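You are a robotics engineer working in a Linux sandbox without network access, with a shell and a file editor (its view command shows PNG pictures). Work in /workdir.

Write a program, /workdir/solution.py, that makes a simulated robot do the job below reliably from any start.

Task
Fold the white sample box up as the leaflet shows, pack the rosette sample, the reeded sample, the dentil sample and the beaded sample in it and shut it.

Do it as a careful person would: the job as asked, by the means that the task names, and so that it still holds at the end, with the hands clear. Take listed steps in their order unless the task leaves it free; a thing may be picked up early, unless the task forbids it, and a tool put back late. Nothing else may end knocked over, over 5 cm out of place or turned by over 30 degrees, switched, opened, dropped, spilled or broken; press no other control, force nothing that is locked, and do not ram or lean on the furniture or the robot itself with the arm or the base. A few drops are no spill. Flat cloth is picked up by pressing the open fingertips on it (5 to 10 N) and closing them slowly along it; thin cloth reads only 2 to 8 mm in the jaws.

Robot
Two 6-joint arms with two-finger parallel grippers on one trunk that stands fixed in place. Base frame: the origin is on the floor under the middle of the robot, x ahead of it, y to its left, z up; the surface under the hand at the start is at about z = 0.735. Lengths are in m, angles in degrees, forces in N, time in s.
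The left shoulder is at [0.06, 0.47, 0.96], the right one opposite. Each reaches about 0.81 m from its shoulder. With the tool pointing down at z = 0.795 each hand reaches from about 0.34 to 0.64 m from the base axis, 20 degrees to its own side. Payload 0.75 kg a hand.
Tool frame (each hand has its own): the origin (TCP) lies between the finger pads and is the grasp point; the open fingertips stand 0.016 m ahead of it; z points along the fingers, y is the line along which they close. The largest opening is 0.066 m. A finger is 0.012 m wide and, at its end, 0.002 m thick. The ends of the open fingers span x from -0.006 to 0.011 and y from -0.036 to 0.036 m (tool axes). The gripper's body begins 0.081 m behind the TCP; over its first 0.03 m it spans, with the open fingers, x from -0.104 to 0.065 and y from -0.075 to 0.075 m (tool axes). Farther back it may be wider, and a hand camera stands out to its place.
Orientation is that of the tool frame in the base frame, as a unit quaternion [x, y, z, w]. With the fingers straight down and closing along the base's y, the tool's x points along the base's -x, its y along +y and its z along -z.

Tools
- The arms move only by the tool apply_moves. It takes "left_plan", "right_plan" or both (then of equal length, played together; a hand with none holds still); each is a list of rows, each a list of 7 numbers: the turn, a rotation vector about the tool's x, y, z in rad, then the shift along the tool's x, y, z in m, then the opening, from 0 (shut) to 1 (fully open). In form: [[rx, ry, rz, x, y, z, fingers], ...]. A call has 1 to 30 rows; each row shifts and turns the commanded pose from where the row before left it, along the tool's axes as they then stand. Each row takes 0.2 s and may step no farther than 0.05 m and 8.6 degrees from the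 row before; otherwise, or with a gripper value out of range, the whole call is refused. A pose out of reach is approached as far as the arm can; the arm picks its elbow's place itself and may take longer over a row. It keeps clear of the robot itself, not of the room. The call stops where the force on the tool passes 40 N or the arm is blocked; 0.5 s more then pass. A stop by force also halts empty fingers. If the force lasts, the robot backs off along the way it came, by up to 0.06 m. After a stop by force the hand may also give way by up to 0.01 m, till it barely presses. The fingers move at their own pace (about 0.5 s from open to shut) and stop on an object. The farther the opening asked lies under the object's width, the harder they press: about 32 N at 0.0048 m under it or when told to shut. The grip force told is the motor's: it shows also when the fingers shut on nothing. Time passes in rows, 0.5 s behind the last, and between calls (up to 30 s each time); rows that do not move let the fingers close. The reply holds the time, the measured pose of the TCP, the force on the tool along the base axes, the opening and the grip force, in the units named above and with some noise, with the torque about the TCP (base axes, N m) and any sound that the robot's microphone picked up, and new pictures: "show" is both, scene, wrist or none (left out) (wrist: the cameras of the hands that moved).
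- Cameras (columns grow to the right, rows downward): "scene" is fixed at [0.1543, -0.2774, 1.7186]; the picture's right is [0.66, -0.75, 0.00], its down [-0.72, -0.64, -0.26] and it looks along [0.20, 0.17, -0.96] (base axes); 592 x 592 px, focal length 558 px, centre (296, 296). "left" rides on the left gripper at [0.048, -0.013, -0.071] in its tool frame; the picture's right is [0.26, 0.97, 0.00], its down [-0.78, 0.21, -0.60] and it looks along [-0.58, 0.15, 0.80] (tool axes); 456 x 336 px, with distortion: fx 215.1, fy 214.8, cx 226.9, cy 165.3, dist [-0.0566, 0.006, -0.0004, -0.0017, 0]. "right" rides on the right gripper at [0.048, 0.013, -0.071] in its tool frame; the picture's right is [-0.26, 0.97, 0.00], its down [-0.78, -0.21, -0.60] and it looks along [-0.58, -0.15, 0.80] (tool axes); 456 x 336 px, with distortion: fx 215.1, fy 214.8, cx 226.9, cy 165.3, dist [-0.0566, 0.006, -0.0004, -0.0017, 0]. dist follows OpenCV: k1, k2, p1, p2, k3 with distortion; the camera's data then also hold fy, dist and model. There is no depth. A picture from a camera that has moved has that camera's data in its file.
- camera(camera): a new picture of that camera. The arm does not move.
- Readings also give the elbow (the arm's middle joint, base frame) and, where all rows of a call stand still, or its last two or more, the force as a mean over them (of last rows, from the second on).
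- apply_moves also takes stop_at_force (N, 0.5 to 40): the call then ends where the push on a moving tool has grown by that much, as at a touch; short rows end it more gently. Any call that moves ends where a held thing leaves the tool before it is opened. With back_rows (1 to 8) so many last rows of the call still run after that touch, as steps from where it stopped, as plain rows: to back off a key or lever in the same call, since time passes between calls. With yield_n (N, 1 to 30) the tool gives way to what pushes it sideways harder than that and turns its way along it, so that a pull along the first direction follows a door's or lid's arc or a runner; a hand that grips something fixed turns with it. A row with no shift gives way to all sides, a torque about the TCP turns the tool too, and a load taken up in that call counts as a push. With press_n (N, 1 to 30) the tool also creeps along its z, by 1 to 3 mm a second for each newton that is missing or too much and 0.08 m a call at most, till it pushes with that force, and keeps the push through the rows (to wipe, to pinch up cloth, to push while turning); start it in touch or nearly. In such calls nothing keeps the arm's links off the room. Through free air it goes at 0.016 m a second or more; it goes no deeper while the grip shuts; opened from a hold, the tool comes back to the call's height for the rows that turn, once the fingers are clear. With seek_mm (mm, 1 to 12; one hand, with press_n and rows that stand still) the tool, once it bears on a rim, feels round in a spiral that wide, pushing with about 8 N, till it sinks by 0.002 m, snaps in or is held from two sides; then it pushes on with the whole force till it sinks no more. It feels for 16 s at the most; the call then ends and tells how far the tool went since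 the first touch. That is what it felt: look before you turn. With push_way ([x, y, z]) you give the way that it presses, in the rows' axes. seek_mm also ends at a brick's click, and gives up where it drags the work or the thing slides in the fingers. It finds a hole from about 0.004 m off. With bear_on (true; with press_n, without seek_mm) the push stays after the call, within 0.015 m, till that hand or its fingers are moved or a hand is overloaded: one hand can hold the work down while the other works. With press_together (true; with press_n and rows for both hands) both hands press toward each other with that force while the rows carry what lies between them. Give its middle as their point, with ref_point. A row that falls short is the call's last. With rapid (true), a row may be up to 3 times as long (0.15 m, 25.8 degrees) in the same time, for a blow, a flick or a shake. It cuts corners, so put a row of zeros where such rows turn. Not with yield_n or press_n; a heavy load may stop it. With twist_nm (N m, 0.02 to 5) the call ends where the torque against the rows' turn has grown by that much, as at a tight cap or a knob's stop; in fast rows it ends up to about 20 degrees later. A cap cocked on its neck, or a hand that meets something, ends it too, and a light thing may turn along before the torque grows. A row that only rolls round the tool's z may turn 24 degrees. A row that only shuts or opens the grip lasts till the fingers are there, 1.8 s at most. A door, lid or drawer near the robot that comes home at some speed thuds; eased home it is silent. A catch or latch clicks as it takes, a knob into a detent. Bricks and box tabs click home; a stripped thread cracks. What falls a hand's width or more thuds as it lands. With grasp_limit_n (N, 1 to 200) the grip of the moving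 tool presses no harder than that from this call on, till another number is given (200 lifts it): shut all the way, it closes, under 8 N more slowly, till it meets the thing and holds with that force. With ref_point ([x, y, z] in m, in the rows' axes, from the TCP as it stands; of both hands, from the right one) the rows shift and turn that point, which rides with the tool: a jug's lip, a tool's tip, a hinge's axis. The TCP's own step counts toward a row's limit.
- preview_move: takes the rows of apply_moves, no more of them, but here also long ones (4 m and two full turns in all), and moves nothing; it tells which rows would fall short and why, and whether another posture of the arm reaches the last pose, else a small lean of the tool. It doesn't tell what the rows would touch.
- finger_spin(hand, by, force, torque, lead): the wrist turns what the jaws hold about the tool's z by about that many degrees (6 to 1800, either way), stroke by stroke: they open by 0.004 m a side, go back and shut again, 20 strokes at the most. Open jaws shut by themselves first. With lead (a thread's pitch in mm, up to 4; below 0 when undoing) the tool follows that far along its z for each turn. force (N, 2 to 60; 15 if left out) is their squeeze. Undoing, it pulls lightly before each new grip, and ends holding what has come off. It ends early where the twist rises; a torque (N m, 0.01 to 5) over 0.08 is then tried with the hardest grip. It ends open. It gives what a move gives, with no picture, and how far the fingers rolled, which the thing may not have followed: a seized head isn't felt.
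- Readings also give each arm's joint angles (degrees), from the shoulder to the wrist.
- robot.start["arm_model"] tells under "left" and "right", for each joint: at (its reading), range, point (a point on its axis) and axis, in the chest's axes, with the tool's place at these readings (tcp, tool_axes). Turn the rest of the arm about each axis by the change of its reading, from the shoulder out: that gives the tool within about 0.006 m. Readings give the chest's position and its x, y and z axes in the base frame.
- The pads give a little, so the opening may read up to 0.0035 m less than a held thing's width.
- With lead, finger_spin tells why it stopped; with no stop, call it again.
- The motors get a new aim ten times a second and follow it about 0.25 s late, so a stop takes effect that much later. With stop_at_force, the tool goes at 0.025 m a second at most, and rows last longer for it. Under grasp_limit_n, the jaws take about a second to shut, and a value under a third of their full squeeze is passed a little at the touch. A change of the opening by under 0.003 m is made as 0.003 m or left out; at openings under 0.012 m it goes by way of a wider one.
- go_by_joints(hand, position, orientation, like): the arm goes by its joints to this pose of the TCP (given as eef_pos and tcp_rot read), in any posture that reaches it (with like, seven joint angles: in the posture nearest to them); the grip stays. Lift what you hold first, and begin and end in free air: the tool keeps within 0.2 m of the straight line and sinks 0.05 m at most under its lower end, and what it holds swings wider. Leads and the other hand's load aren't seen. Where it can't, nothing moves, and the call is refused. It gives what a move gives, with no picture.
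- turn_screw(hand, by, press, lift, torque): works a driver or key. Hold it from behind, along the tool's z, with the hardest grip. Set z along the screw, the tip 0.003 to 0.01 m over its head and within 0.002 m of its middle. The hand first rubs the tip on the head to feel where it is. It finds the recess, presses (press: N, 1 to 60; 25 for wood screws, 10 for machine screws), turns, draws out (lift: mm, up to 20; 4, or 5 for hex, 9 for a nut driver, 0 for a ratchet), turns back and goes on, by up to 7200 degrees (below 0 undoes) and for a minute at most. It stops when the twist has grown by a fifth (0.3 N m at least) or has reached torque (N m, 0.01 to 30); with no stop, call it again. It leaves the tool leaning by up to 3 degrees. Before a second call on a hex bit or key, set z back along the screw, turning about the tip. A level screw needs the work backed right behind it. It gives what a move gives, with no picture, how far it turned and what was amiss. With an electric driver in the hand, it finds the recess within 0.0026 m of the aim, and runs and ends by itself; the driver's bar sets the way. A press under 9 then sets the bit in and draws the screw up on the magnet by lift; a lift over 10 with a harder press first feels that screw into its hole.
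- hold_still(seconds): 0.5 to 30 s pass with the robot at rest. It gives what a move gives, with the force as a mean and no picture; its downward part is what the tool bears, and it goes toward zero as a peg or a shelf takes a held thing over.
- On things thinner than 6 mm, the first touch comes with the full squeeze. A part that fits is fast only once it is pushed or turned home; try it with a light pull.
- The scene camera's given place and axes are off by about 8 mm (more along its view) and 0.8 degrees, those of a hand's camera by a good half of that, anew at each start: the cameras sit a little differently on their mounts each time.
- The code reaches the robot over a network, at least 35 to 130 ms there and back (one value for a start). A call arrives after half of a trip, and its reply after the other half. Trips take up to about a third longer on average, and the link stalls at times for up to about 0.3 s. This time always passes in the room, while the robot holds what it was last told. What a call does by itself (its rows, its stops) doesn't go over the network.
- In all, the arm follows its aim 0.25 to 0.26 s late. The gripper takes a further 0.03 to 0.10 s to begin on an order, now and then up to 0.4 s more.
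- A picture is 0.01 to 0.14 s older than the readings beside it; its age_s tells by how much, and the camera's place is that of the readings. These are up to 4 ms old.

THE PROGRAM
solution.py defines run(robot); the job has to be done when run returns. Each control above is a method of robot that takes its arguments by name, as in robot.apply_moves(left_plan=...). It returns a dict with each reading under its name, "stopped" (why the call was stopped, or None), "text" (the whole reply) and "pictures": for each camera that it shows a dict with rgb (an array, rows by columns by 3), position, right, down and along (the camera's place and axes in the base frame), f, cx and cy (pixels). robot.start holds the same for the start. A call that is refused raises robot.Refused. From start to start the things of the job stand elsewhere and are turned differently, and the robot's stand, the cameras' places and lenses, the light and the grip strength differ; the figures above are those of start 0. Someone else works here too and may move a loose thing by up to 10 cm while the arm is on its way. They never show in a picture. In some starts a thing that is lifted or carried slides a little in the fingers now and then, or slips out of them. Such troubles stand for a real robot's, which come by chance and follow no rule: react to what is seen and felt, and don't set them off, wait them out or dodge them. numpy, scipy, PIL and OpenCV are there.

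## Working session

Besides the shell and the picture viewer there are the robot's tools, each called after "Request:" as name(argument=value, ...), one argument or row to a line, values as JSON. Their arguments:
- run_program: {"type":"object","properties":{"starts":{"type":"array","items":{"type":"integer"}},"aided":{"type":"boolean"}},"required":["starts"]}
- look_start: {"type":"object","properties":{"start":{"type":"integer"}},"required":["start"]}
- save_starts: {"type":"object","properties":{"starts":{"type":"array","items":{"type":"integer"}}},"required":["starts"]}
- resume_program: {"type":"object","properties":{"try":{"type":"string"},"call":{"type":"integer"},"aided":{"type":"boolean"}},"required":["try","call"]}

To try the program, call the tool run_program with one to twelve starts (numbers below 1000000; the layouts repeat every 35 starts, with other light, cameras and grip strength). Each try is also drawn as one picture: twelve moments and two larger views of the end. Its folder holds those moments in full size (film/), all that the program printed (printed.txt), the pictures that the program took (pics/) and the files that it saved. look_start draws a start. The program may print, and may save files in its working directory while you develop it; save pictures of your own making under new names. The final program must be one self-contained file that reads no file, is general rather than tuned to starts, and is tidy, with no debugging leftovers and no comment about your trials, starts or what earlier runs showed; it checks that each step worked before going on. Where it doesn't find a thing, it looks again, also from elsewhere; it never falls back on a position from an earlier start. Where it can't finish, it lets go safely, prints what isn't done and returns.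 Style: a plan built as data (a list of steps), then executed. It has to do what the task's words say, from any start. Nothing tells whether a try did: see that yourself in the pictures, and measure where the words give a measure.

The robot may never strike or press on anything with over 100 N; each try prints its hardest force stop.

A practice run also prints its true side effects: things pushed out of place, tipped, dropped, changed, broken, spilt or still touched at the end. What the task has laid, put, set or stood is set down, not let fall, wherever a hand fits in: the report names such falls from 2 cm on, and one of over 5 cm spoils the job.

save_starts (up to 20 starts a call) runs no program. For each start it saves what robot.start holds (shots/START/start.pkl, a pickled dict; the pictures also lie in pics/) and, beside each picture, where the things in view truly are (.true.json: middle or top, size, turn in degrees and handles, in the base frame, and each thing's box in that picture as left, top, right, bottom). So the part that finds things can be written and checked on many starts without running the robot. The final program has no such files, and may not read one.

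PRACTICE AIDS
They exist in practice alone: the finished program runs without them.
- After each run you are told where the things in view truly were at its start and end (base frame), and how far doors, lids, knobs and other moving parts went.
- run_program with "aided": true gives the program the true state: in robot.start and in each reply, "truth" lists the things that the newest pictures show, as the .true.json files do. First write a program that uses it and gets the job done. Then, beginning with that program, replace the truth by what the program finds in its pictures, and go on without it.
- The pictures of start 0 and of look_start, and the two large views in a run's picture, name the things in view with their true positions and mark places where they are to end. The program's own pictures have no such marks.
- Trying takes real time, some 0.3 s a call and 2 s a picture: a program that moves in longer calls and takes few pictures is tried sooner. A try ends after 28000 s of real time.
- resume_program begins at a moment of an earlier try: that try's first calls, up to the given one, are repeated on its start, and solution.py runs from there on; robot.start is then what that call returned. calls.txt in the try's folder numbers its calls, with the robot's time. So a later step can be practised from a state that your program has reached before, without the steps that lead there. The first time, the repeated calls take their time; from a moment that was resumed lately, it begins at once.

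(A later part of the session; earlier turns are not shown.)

```bash
cd /workdir; ls; wc -l *.py
```

```text
__pycache__
cal1.pkl
cal1.py
cal2.py
cal3.py
dev.py
fing.py
kin.py
last.sh
m2.py
mock.py
mont.py
mot.py
ops.py
pics
reach.py
rect.py
rect2.py
runs
search.py
shots
solution.py
start0
tile.py
v
vis.py
   22 cal1.py
   25 cal2.py
   35 cal3.py
   37 dev.py
   20 fing.py
   31 kin.py
  140 m2.py
   50 mock.py
   12 mont.py
  118 mot.py
  172 ops.py
   34 reach.py
   20 rect.py
   12 rect2.py
   29 search.py
    6 solution.py
   11 tile.py
   61 vis.py
  835 total
```

```bash
cd /workdir; cat m2.py; cat kin.py
```

```text
import numpy as np, pickle, cv2, glob
from scipy.spatial.transform import Rotation as R
from kin import *
from mot import CAL, boxpose
np.set_printoptions(precision=4,suppress=True,linewidth=170)
TZ=0.735
def Rz(a): return rodr([0,0,1],np.radians(a))
def Ry(a): return rodr([0,1,0],np.radians(a))
def Rx(a): return rodr([1,0,0],np.radians(a))
DOWN=np.diag([-1.,1,-1])
DEAD=np.radians([.17,1.03,.45,.2,.3,.25])
KP=np.array([100,140,200,40,80,20.])
def aim(jaw,lean=0,toward=None):
    "tool y along azimuth jaw; body leaning by lean toward azimuth toward (default: jaw)"
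    t=jaw if toward is None else toward
    return Rz(t)@Ry(lean)@Rz(jaw-t-90)@DOWN
class W:
    "waypoint: point P of finger f (0: middle) at opening op; order g; force F"
    def __init__(s,P,Rm,op=0.,f=0,F=(0,0,0),n=None,g=None,z=0.016):
        s.tip=np.array([.0035,f*op/2,z]); s.R=Rm; s.p=np.array(P,float)-Rm@s.tip; s.g=op/.066 if g is None else g; s.F=np.array(F,float); s.n=n
class Hand:
    def __init__(s,B,h,start,k):
        s.B=B;s.h=h;s.arm=Arm(start,h); s.off=np.radians(CAL[k,h][0]); s.sg=1 if h=='left' else -1
        s.qc=qof(start,h); s.qd=s.qc.copy(); s.s=np.zeros(6); s.bias=np.zeros(6); s.g=1.;s.nb=0; s.F=np.zeros(3); s.tip=np.zeros(3); s.ex=np.zeros(6)
        s.cp=np.array(start[h+'_eef_pos']); s.cR=s.arm.fk(s.qc)[1]
    def q(s): return qof(s.B.o,s.h)
    def pose(s): return s.arm.fk(s.q()+s.off)
    def want(s): return s.arm.fk(s.qd+s.off)
    def op(s): return s.B.o[s.h+'_opening']
    def at(s,f=0): p,Rm=s.pose(); return p+Rm@[.0035,f*s.op()/2,.016]
    def err(s):
        p,Rm=s.pose(); c,cR=s.want(); return p+Rm@s.tip-c-cR@s.tip
    def ik(s,p,Rm,seed):
        q,e=s.arm.ik(p,Rm,seed+s.off); q=q-s.off
        if e>1e-3 or (q<s.arm.lim[:,0]).any() or (q>s.arm.lim[:,1]).any(): raise Exception(f'unreachable {s.h} {p} {np.degrees(q)} {e}')
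        return q
    def solve(s,w):
        d=w.p-s.arm.pt[1]; a=np.arctan2(d[1],d[0]); x=-w.R[:,0]; r=(np.arctan2(x[1],x[0])-a+np.pi)%(2*np.pi)-np.pi
        return s.ik(w.p,w.R,np.array([-a*s.sg,.5,1.,0,1.4,r*s.sg]))
    def step(s,q,g,F):
        s.s=np.clip(s.s+(q-s.qd)/np.radians(.04),-1,1); s.qd=q; s.F=F; s.g=g
        p,Rm,A,P=s.arm.fk(q,True); tau=np.cross(A,p+Rm@s.tip-P)@F
        return s.rowsto(q+DEAD*s.s-s.bias+s.ex+tau/KP,g)
    def plan(s,way,step=0.02,ang=6):
        rows=[]
        for w in way:
            p0,R0=s.want(); g0,F0=s.g,s.F; s.tip=w.tip
            a,b=p0+R0@w.tip,w.p+w.R@w.tip; dr=R.from_matrix(R0.T@w.R).as_rotvec()
            n=w.n or int(max(1,np.ceil(np.linalg.norm(b-a)/step),np.ceil(np.degrees(np.linalg.norm(dr))/ang)))
            for t in np.arange(1,n+1)/n:
                Rm=R0@R.from_rotvec(dr*t).as_matrix()
                rows+=s.step(s.ik(a+(b-a)*t-Rm@w.tip,Rm,s.qd),g0+(w.g-g0)*t if w.g else 0,F0+(w.F-F0)*t)
        return rows
    def rowsto(s,qc,g):
        p,Rm=s.arm.fk(qc); s.qc=qc; dr=R.from_matrix(s.cR.T@Rm).as_rotvec(); d=p-s.cp
        n=int(max(1,np.ceil(np.linalg.norm(d)/0.049),np.ceil(np.degrees(np.linalg.norm(dr))/8.5))); rows=[]
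        for i in range(n):
            rows.append([float(x) for x in np.r_[dr/n,s.cR.T@d/n,np.clip(g,0,1)]]); s.cR=s.cR@R.from_rotvec(dr/n).as_matrix()
        s.cp=p; return rows
    def send(s,rows,**kw):
        while rows:
            k=dict(kw)
            if len(rows)>30: k.pop('show',None)
            s.B.call(**{s.h+'_plan':rows[:30]},**k); rows=rows[30:]
            if s.B.o['stopped']:
                s.sync(); s.B.keep(); return False
        s.B.keep(); return True
    def go(s,*way,step=0.02,ang=6,free=False,**kw):
        if free: s.ex=s.ex*0
        ok=s.send(s.plan(way,step,ang),**kw)
        if free and ok: s.learn()
        return ok
    def settle(s,tol=0.001,n=3,free=True):
        for i in range(n):
            if np.linalg.norm(s.err())<tol: break
            e=s.qd-s.q(); big=np.abs(e)>np.radians(.06)
            same=big&(np.sign(e)*s.s>0.5); s.s=np.where(big,np.sign(e),s.s)
            if free and np.abs(e).max()<np.radians(.8): s.bias-=e*same
            else: s.ex=s.ex+e*big
            if not s.send(s.step(s.qd,s.g,s.F)): return False
        return True
    def travel(s,w,z=0.86,**kw):
        "up, over by the joints, down to w"
        s.ex=s.ex*0; s.F=s.F*0; p,Rm=s.want(); rows=[]; s.tip=np.zeros(3)
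        if p[2]<z-.01:
            u=W(p,Rm,z=0); u.tip=np.zeros(3); u.g=s.g; u.p=p-Rm[:,2]*(z-p[2])/max(.5,-Rm[2,2]); rows+=s.plan([u],0.03)
        top=W(w.p,w.R,z=0,g=w.g); top.p=w.p-w.R[:,2]*max(0,z-w.p[2])/max(.5,-w.R[2,2]); q1=s.solve(top); q0=s.qd; g0=s.g
        n=int(max(1,np.ceil(np.abs(q1-q0).max()/np.radians(7)),np.ceil(np.linalg.norm(top.p-s.want()[0])/.035)))
        for t in np.arange(1,n+1)/n: rows+=s.step(q0+(q1-q0)*t,g0+(w.g-g0)*t,s.F)
        if w.p[2]<z: rows+=s.plan([w],0.025)
        ok=s.send(rows,**kw); s.tip=w.tip
        if ok: s.learn()
        return ok
    def learn(s):
        e=s.q()-s.qd
        if s.nb<2 or np.abs(e).max()<np.radians(.8): s.nb+=1; s.bias+=e*max(0.3,1/s.nb)
    def sync(s):
        s.qd=s.q(); s.qc=s.q(); s.cp=np.array(s.B.o[s.h+'_eef_pos']); s.cR=R.from_quat(s.B.o[s.h+'_tcp_rot']).as_matrix(); s.s=s.s*0; s.ex=s.ex*0; s.F=s.F*0
    def rep(s,tag=''):
        s.B.log(tag,s.h[0],s.B.n,'e',np.round(s.err()*1e3,1),'F',np.round(s.B.o[s.h+'_contact_force']).astype(int),'op',s.op(),s.B.o[s.h+'_finger_force'],s.B.truth())
class Bot:
    KEYS='qc qd s bias g nb cp cR F tip ex'.split()
    def __init__(s,robot,k):
        s.r=robot;s.o=robot.start;s.n=0;s.f=open('log.txt','w')
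        st=pickle.load(open(f'/workdir/shots/{k}/start.pkl','rb')) if s.o['time_s']>0 else s.o
        s.L=Hand(s,'left',st,k); s.R=Hand(s,'right',st,k); s.T={}; s.sf=open('state.pkl','wb')
        if s.o['time_s']>0: s.restore(k)
        s.upd()
    def keep(s):
        pickle.dump((s.o['time_s'],{k:v for k,v in s.o.items() if k not in('pictures','truth','text')},s.T,[{k:getattr(h,k) for k in s.KEYS} for h in (s.L,s.R)]),s.sf); s.sf.flush()
    def restore(s,k):
        for fn in sorted(glob.glob(f'/workdir/runs/*_start{k}*/state.pkl'))[::-1]:
            f=open(fn,'rb'); hit=None
            while True:
                try: r=pickle.load(f)
                except Exception: break
                if abs(r[0]-s.o['time_s'])<.11 and isinstance(r[1],dict) and all(np.allclose(r[1][h],s.o[h],atol=6e-4) for h in('left_eef_pos','right_eef_pos')): hit=r
            if hit:
                s.T=hit[2]
                for h,d in zip((s.L,s.R),hit[3]): h.__dict__.update(d)
                s.log('restored',fn); return
        raise Exception('no state')
    def upd(s):
        for t in s.o.get('truth',[]): s.T[t['name'].replace('white sample box','').strip() or 'box']=t
    def call(s,**kw):
        s.o=s.r.apply_moves(**kw); s.n+=1; s.upd()
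        if s.o['stopped']: s.log('STOP',s.o['stopped'][:150])
        for l in s.o['text'].split('\n'):
            if any(x in l for x in('sound','click','short','hear','micro')): s.log('TEXT',l[:200])
    def wait(s,t):
        o=s.r.hold_still(seconds=t); s.n+=1; s.o=o; s.upd(); s.keep()
    def look(s,c):
        o=s.r.camera(camera=c); s.n+=1
        for t in o.get('truth',[]): s.T[t['name'].replace('white sample box','').strip() or 'box']=t
        return o['pictures'][c] if 'pictures' in o else None
    def log(s,*a): print(*a,file=s.f,flush=True)
    def truth(s):
        ab=lambda n:''.join(w[0] for w in n.split())
        b=s.T.get('box')
        return '' if not b else f"| {b['centre'][0]:.3f} {b['centre'][1]:.3f} y{b['yaw']:.0f}"+(f" t{b['tilt']}" if b['tilt'] else '')+' '+' '.join(f"{ab(n)}={t['now']:.0f}" for n,t in s.T.items() if 'now' in t and abs(t['now'])>1.5)
import numpy as np
from scipy.spatial.transform import Rotation as R
IDX=[0,1,3,4,5,6]
def rodr(a,t):
    K=np.array([[0,-a[2],a[1]],[a[2],0,-a[0]],[-a[1],a[0],0]])
    return np.eye(3)+np.sin(t)*K+(1-np.cos(t))*K@K
class Arm:
    def __init__(s,start,h):
        m=start['arm_model'][h]; c=np.array(start['chest position'])
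        s.q0=np.radians(np.array(m['at'])[IDX]); s.pt=np.array(m['point'])[IDX]+c
        ax=np.array(m['axis'])[IDX]; s.ax=ax/np.linalg.norm(ax,axis=1)[:,None]
        s.tcp=np.array(m['tcp'])+c; s.R0=R.from_matrix(np.array(m['tool_axes']).T).as_matrix()
        s.lim=np.radians(np.array(m['range'])[IDX])
    def fk(s,q,full=False):
        Rm=np.eye(3);t=np.zeros(3);A=[];P=[]
        for a,p,d in zip(s.ax,s.pt,q-s.q0):
            A.append(Rm@a);P.append(Rm@p+t)
            r=rodr(a,d); t=t+Rm@(p-r@p); Rm=Rm@r
        p=Rm@s.tcp+t; Rm=Rm@s.R0
        return (p,Rm,np.array(A),np.array(P)) if full else (p,Rm)
    def jac(s,q):
        p,Rm,A,P=s.fk(q,True); return np.vstack([np.cross(A,p-P).T,A.T])
    def ik(s,p,Rm,q):
        q=q.copy()
        for i in range(40):
            a,b,A,P=s.fk(q,True); e=np.r_[p-a,R.from_matrix(Rm@b.T).as_rotvec()]
            if np.abs(e).max()<1e-6: break
            J=np.vstack([np.cross(A,a-P).T,A.T])
            d=np.linalg.solve(J.T@J+1e-6*np.eye(6),J.T@e); q+=d/max(1,np.abs(d).max()/0.3)
        return q,np.abs(e).max()
def qof(o,h): return np.radians(np.array(o[h+'_joint angles'])[IDX])
```

```bash
cd /workdir; cat ops.py; cat solution.py
```

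```text
from m2 import *
def up(z): return np.array([0,0,z])
def az(a): return np.array([np.cos(np.radians(a)),np.sin(np.radians(a)),0])
def wrap(a): return (a+180)%360-180
def both(b,wl,wr,**kw):
    rl,rr=b.L.plan(wl),b.R.plan(wr)
    for r,o in ((rl,rr),(rr,rl)):
        while len(r)<len(o): r.append([0,0,0,0,0,0,r[-1][6]])
    while rl:
        b.call(left_plan=rl[:30],right_plan=rr[:30],**kw); rl,rr=rl[30:],rr[30:]
        if b.o['stopped']: b.L.sync(); b.R.sync(); b.keep(); return False
    b.keep(); return True
def facing(jaw,lean=0,toward=None,out=0):
    "of the two ways round, the one whose bracket (-x) points nearest to azimuth out; sign tells which finger is toward jaw"
    t=jaw if toward is None else toward
    if abs(wrap(jaw-90-out))<=90: return aim(jaw,lean,t),1
    return aim(jaw+180,lean,t),-1
def press(H,P,A,F):
    H.travel(W(P+up(.03),A)); H.go(W(P+up(.006),A),step=.008,free=True)
    H.go(W(P,A,n=3),W(P,A,F=(0,0,-F),n=3)); H.rep('press')
def lift(H,z=.03):
    p,Rm=H.want(); w=W(p+Rm@H.tip+up(z),Rm,n=3); w.tip=H.tip; d=(p-H.arm.pt[1])*[1,1,0]; w.p=p+up(z)+(d/np.linalg.norm(d)*.006 if H.F.any() else 0); w.g=H.g; w.n=1; H.ex=H.ex*0; H.go(w); H.rep('lift')
def park(H): H.travel(W([.34,.27*H.sg,.93],aim(90),.066))
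def drag(H,P,Q,A,F=6):
    press(H,P,A,F); H.go(W(Q,A,F=(0,0,-F)),step=.012); H.rep('drag'); lift(H)
class Fr:
    def __init__(s,b):
        s.c,s.R=boxpose(b.T); s.yaw=np.degrees(np.arctan2(s.R[1,0],s.R[0,0]))
    def __call__(s,u,v,z=0): return s.c+s.R@[u,v,z]
def turn(b,mid,yaw):
    f=Fr(b); m=f(0,.058,.003); d=wrap(yaw-f.yaw); mid=np.r_[mid,m[2]]; r=.085
    A=[aim(90,20,110),aim(90,20,-110)]
    for H,a in zip((b.L,b.R),A): press(H,m+H.sg*r*az(90-d/2),a,6)
    n=int(max(abs(d)/5,np.linalg.norm(mid-m)/.008,2))
    ws=[[W(m+(mid-m)*t+H.sg*r*az(90-d/2+d*t),a,F=(0,0,-6),n=1) for t in np.arange(1,n+1)/n] for H,a in zip((b.L,b.R),A)]
    both(b,*ws); b.L.rep('turn'); b.R.rep('turn')
    lift(b.L); lift(b.R)
    if b.o['time_s']==0: b.T['box'].update(centre=[*(mid-.058*az(yaw+90))[:2],.736],yaw=yaw)
def pinch(b,H,name,E,n,Lf,tilt=38,G=14,F=10,out=0):
    f=Fr(b); E=f(*E); n=n+f.yaw; N=az(n)
    A=lambda t:facing(n,t,out=out)[0]; s=facing(n,out=out)[1]
    op=Lf+.014; P=E-N*(Lf+.008)+up(.003); t0=np.degrees(.0021/op)
    H.travel(W(P+up(.03),A(t0),op,-s),grasp_limit_n=G); H.go(W(P+up(.005),A(t0),op,-s),step=.008,free=True); H.settle(); H.rep('over')
    H.go(W(P,A(t0),op,-s,n=3),W(P,A(t0),op,-s,F=(0,0,-4),n=2)); H.rep('on'); b.log(' z',(np.array([H.at(-s)[2],H.at(s)[2]])-TZ)*1e3)
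    op=Lf+.002; P=P+N*.006
    H.go(W(P,A(t0),op,-s,F=(0,0,-4),n=4)); H.rep('closed'); b.log(' z',(np.array([H.at(-s)[2],H.at(s)[2]])-TZ)*1e3)
    H.go(W(P,A(t0),op,-s,F=(0,0,-F),n=2)); H.go(W(P,A(t0),op,-s,F=(0,0,-F),n=4,g=0)); H.rep('squeeze'); b.log(' z',(np.array([H.at(-s)[2],H.at(s)[2]])-TZ)*1e3)
    for t in (-6,-16,-27,-tilt):
        H.go(W(P,A(t),op,-s,F=(0,0,-F),g=0),ang=3); H.rep(t)
    H.go(W(P,A(-tilt),op,-s,g=0,n=2)); H.g=H.op()/.066
    H.go(W(P,A(-tilt),op+.006,-s,n=1))
    H.go(W(P+up(.003),A(-tilt),op+.006,-s,n=2),W(P+up(.03)-N*.015,A(-tilt+10),op+.006,-s,n=3)); H.rep('free')
def sweep(b,H,f,hinge,n,r,a0,a1,lean,toward,op=.03,Fn=2.5,z0=.004,wait=12):
    h=f(*hinge,.0015); N=az(n+f.yaw); A,s=facing(toward,lean)
    def P(a,r=r,d=.0015): a=np.radians(a); return h+N*(r*np.cos(a)+d*np.sin(a))+up(r*np.sin(a)-d*np.cos(a))
    def Fv(a): a=np.radians(a); return Fn*(-N*np.sin(a)+up(np.cos(a)))
    S=h+N*(r+.022)+up(z0-.0015)
    H.travel(W(S+up(.03),A,op,s)); H.go(W(S+up(.004),A,op,s),step=.008,free=True); H.settle(.0015); H.rep('start')
    H.go(W(h+N*(r+.002)+up(z0),A,op,s,n=4)); H.rep('under')
    for aa in np.array_split(np.linspace(a0,a1,int((a1-a0)/8)+1),4):
        H.go(*[W(P(a),A,op,s,F=Fv(a),n=1) for a in aa]); H.rep('%.0f'%aa[-1])
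    H.settle(.0015,free=False); H.rep('end'); b.wait(wait)
    H.ex=H.ex*0; H.go(*[W(P(a),A,op,s,n=1) for a in np.linspace(a1,a1*.5,8)[1:]]); H.rep('back')
    a=a1*.5; H.go(W(P(a,r+.03),A,op,s,n=3),W(P(a,r+.03)+up(.02),A,op,s,n=1))
def hold(b,H,u,v,to=None,F=9,lean=28):
    f=Fr(b); A=facing(95*H.sg,lean)[0]; P=f(u,v,.003)
    press(H,P,A,F if to is None else 5)
    if to is not None:
        P=P+np.r_[to,TZ]-f.c; H.go(W(P,A,F=(0,0,-5)),step=.012); P=H.at(); P[2]=TZ+.003
        H.go(W(P,A,F=(0,0,-F),n=3)); H.rep('slid')
        if b.o['time_s']==0: b.T['box']['centre']=[*to,.736]


def feasible(H,ws):
    "margin (deg) to the joint limits along the waypoints"
    try:
        q=H.solve(ws[0]); m=9
        for w in ws: q=H.ik(w.p,w.R,q); m=min(m,(q-H.arm.lim[:,0]).min(),(H.arm.lim[:,1]-q).min())
        return np.degrees(m)
    except Exception: return -1
def carry(b,H,su,v,*goals,z=.028):
    f=Fr(b); G=np.array([su*.0925,v,z]); K=[np.r_[f.c[:2],f.yaw]]
    for g in goals:
        g=np.array(g,float); g[2]=K[-1][2]+wrap(g[2]-K[-1][2]); d=g-K[-1]; n=int(max(2,abs(d[2])/5,np.linalg.norm(d[:2])/.012)); k=K[-1]
        K+=[k+d*t for t in np.arange(1,n+1)/n]
    at=lambda k:np.r_[k[:2],TZ]+Rz(k[2])@G; P0,P1=at(K[0]),at(K[-1]); yaw=K[-1][2]
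    path=lambda j:[W(at(k),aim(k[2]+j),n=1) for k in K]
    j=max((0,180),key=lambda j:min(20,feasible(H,path(j)))-abs(wrap((f.yaw+yaw)/2+j-90))/100); A=aim(f.yaw+j)
    H.travel(W(P0+up(.035),A,.03),grasp_limit_n=10); H.go(W(P0,A,.03),step=.012,free=True); H.settle(.0015)
    H.go(W(P0,A,n=1)); H.rep('grip'); H.go(*path(j)[1:]); H.settle(.0015,free=False); H.rep('carried')
    A=aim(yaw+j); H.ex*=0; H.go(W(P1,A,.016,n=2),W(P1+up(.04),A,.016,n=2))
    if b.o['time_s']==0: b.T['box'].update(centre=[*K[-1][:2],.736],yaw=yaw)
def ear(b,H,su,sv,r=.036,z=.031,top=146,wait=12):
    f=Fr(b); h=f(su*.0916,sv*.068,z); D=lambda e:f.yaw+sv*90+su*sv*e
    w=lambda e,j,op=0,dz=0,n=None:W(h+az(D(e))*r+up(dz),aim(D(e)+j),op,n=n)
    j=max((-90,90),key=lambda j:min(20,feasible(H,[w(e,j) for e in range(-10,top+1,12)]))-j/90)
    H.travel(w(-10,j,.04,.035),grasp_limit_n=8); H.go(w(-10,j,.04),step=.012,free=True); H.settle(.0015)
    H.go(w(-10,j,n=1)); H.rep('grip')
    for ee in np.array_split(np.linspace(-10,top,21)[1:],3): H.go(*[w(e,j,n=1) for e in ee]); H.rep('%.0f'%ee[-1])
    b.wait(wait); H.go(*[w(e,j,n=1) for e in np.linspace(top,.6*top,9)[1:]]); H.rep('back')
    H.go(w(.6*top,j,.016,n=2),w(.6*top,j,.016,.04,n=2)); H.rep('free')
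def d2(a): return np.array([np.cos(np.radians(a)),np.sin(np.radians(a))])
def chain(a0,curl,r):
    "outer-face points (s,z): on the front wall, on the inner wall; inner wall's direction"
    p0=180-a0; c1=min(90,max(0,curl-18)*.5*(1+max(0,curl-120)/540)); p2=p0-curl
    H0=np.array([0,.0015]); H2=H0+.0472*d2(p0)+.0065*d2(p0-c1)
    return H2+r*d2(p2)+.0015*d2(p2+90),p2
def roll(b,H,u=.0,r=.030,lam=45):
    f=Fr(b); toward=f.yaw-90; s=facing(toward,lam)[1]; A=lambda l:facing(toward,l)[0]
    X=lambda p:f(u,-.0715+p[0],p[1])
    def w(a0,curl,F=0):
        U,p2=chain(a0,curl,r); l=lam; op=0
        if p2>72+lam: U=chain(a0,curl,.045)[0]-(.045-r)*d2(72+lam)
        U=U+.002*d2(l+180)*np.clip(p2/90,0,1); U[1]=max(U[1],.004)
        if p2<70:
            n=d2(270-a0); Lw=np.array([0,.0015])+.024*d2(180-a0)+.0015*n
            l=min(lam,np.degrees(np.arctan2(*(U-Lw)[::-1]))); l=max(0,l)
            op=min((U-Lw)@n/(d2(l)@n),(70-p2)*.001)
        x=W(X(U),A(l),op,-s,F=-F*(f.R@np.r_[0,d2(p2+90)]),n=1); x.l=l; x.op=op; return x
    E=chain(0,18,.045)[0]; S=X([E[0]-.012,.004])
    H.travel(W(S+up(.03),A(lam)),grasp_limit_n=30); H.go(W(S+up(.003),A(lam)),step=.008,free=True); H.settle(.0015); H.rep('start')
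    K=np.array([(0,18),(12,30),(30,50),(55,80),(70,98),(90,105),(90,135),(90,160),(90,178)])
    H.go(W(X([E[0]+.005,.004]),A(lam),n=4)); H.rep('under')
    for i,(k0,k1) in enumerate(zip(K,K[1:])):
        ws=[w(*(k0+(k1-k0)*t),F=2) for t in np.arange(1,13)/12]; H.go(*ws); H.rep('%s l%.0f op%.3f'%(k1,ws[-1].l,ws[-1].op))
    x=w(90,180); x.g=0; x.n=3; H.go(x); H.rep('squeeze'); b.wait(4); H.rep('held')
    P=X([.00325,.022]); H.go(W(P,A(0),.03,n=3),W(P+up(.05),A(0),.03,n=3)); H.rep('free')

def lidpt(a,c,r,d=0):
    "point (v,z) at r along the lid and d off its inner face"
    return np.array([.0717,.0015])+.0467*d2(a)+r*d2(a+c)+d*d2(a+c+90)
def prelift(b,H,u=0,top=52,wait=6):
    f=Fr(b); to=f.yaw+90
    def w(t,op=0,back=0,n=1):
        lean=27-t; P=lidpt(t*.8,t*.2,.1336)+(.024+back)*d2(90-lean); return W(f(u,*P),facing(to,lean)[0],op,n=n)
    H.travel(w(0,.035,.04,None),grasp_limit_n=10); H.go(w(0,.035,n=3),free=True); H.settle(.0015); H.go(w(0)); H.rep('grip')
    for tt in np.array_split(np.arange(3,top+1,2.5),2): H.go(*[w(t) for t in tt]); H.rep('%.0f'%tt[-1])
    b.wait(wait); H.go(*[w(t) for t in np.arange(top,17,-5)]); H.rep('down')
    H.go(w(20,.02,n=1)); H.go(w(20,.02,.04,n=3)); H.rep('free')
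def lidsweep(b,H,f,K,r=.115,u=0,step=4,F=1.5):
    "K: (back wall, lid, lean)"
    def w(a,c,l,off=0):
        back=108-l; U=lidpt(a,c,r,-.0035)
        if a+c<back: U=lidpt(a,c,.135,-.0035)-(.135-r)*d2(back)
        return W(f(u,*(U-off*d2(a+c+90))),facing(f.yaw+90,l)[0],F=F*(off==0)*(f.R@np.r_[0,d2(a+c+90)]),n=1)
    K=np.array(K,float)
    for k0,k1 in zip(K,K[1:]):
        n=int(max(2,abs(k1[:2].sum()-k0[:2].sum())/step)); H.go(*[w(*(k0+(k1-k0)*t)) for t in np.arange(1,n+1)/n]); H.rep(str(k1))
    return w
def lidstart(b,H,f,a,c,l,r=.115):
    U=lidpt(a,c,.135,-.0035)-(.135-r)*d2(108-l); A=facing(f.yaw+90,l)[0]
    H.travel(W(f(0,U[0]+.06,U[1]),A)); H.go(W(f(0,*U),A),step=.012,free=True); H.rep('start')
def flappt(a,c,p,r=.025,d=-.0035): return lidpt(a,c,.1336)+r*d2(a+c+p)+d*d2(a+c+p+90)
def close(b,L,Rr,f,a0=38,r=.05):
    s=facing(f.yaw+90)[1]
    def w(a,c,F=2,off=0):
        p=a+c; l=np.interp(p,[50,100,125],[62,52,45]); U=lidpt(a,c,r,-.0015-off)+.002*d2(-l)*np.clip((170-p)/80,0,1); op=0
        if p>118: l=min(l,np.degrees(np.arctan2(U[1]-.032,.0742-U[0]))); op=min((.0742-U[0])/np.cos(np.radians(l)),(p-118)*.0022)
        return W(f(0,*U),facing(f.yaw+90,l)[0],op,-s,F=F*(f.R@np.r_[0,d2(p+90)]),n=1)
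    def path(*K,step=2.5,**k):
        K=np.array(K,float); return [w(*(k0+(k1-k0)*t),**k) for k0,k1 in zip(K,K[1:]) for n in [int(abs(k1.sum()-k0.sum())/step)] for t in np.arange(1,n+1)/n]
    x=w(a0,0,0,.006); x.n=None; y=W(x.p,x.R); y.p=x.p+f.R@[0,.07,0]
    L.travel(y,grasp_limit_n=200); L.go(x,step=.012,free=True); L.settle(.002); L.rep('start')
    for K in (((a0,0),(70,4)),((70,4),(89,15)),((89,15),(89,40)),((89,40),(89,62))): L.go(*path(*K)); L.rep(str(K[1]))
    A=facing(f.yaw-90,22)[0]; T=lambda v,z,**k:W(f(0,v,z),A,**k)
    lift(Rr,.01); Rr.go(W(f(0,-.10,.066),facing(f.yaw-90,45)[0],n=3),T(-.10,.085,n=4),T(-.086,.08,n=2),free=True); Rr.settle(.0015); Rr.rep('ready')
    Rr.go(T(-.078,.075,n=2),T(-.058,.058,F=f.R@[0,2.5,-.5],n=8)); Rr.rep('tucked'); L.rep('tucked')
    for ts in np.array_split(np.linspace(0,1,13)[1:],3):
        both(b,[w(89,62+18*t,F=2+3*t) for t in ts],[T(-.058,.058-.005*t,F=f.R@[0,3,0],n=1) for t in ts]); L.rep('in'); Rr.rep('in')
    Rr.go(T(-.075,.06,n=4),T(-.12,.10,n=3)); Rr.rep('away')
    L.go(*path((89,80),(90,89),step=1,F=4)); L.rep('down'); b.wait(12); x=w(90,89,0,.004); x.p+=f.R@[0,.004,0]; x.n=2; L.go(x)
    lift(L,.05); b.wait(20); L.rep('rest'); b.look('scene')
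import sys; sys.path.insert(0,'/workdir')
from ops import *
def run(robot):
    b=Bot(robot,12); L,Rr=b.L,b.R
    if b.o["time_s"]==0: park(L); press(Rr,Fr(b)(0,-.070,.0502),facing(-90,50)[0],8)
    close(b,L,Rr,Fr(b))
```

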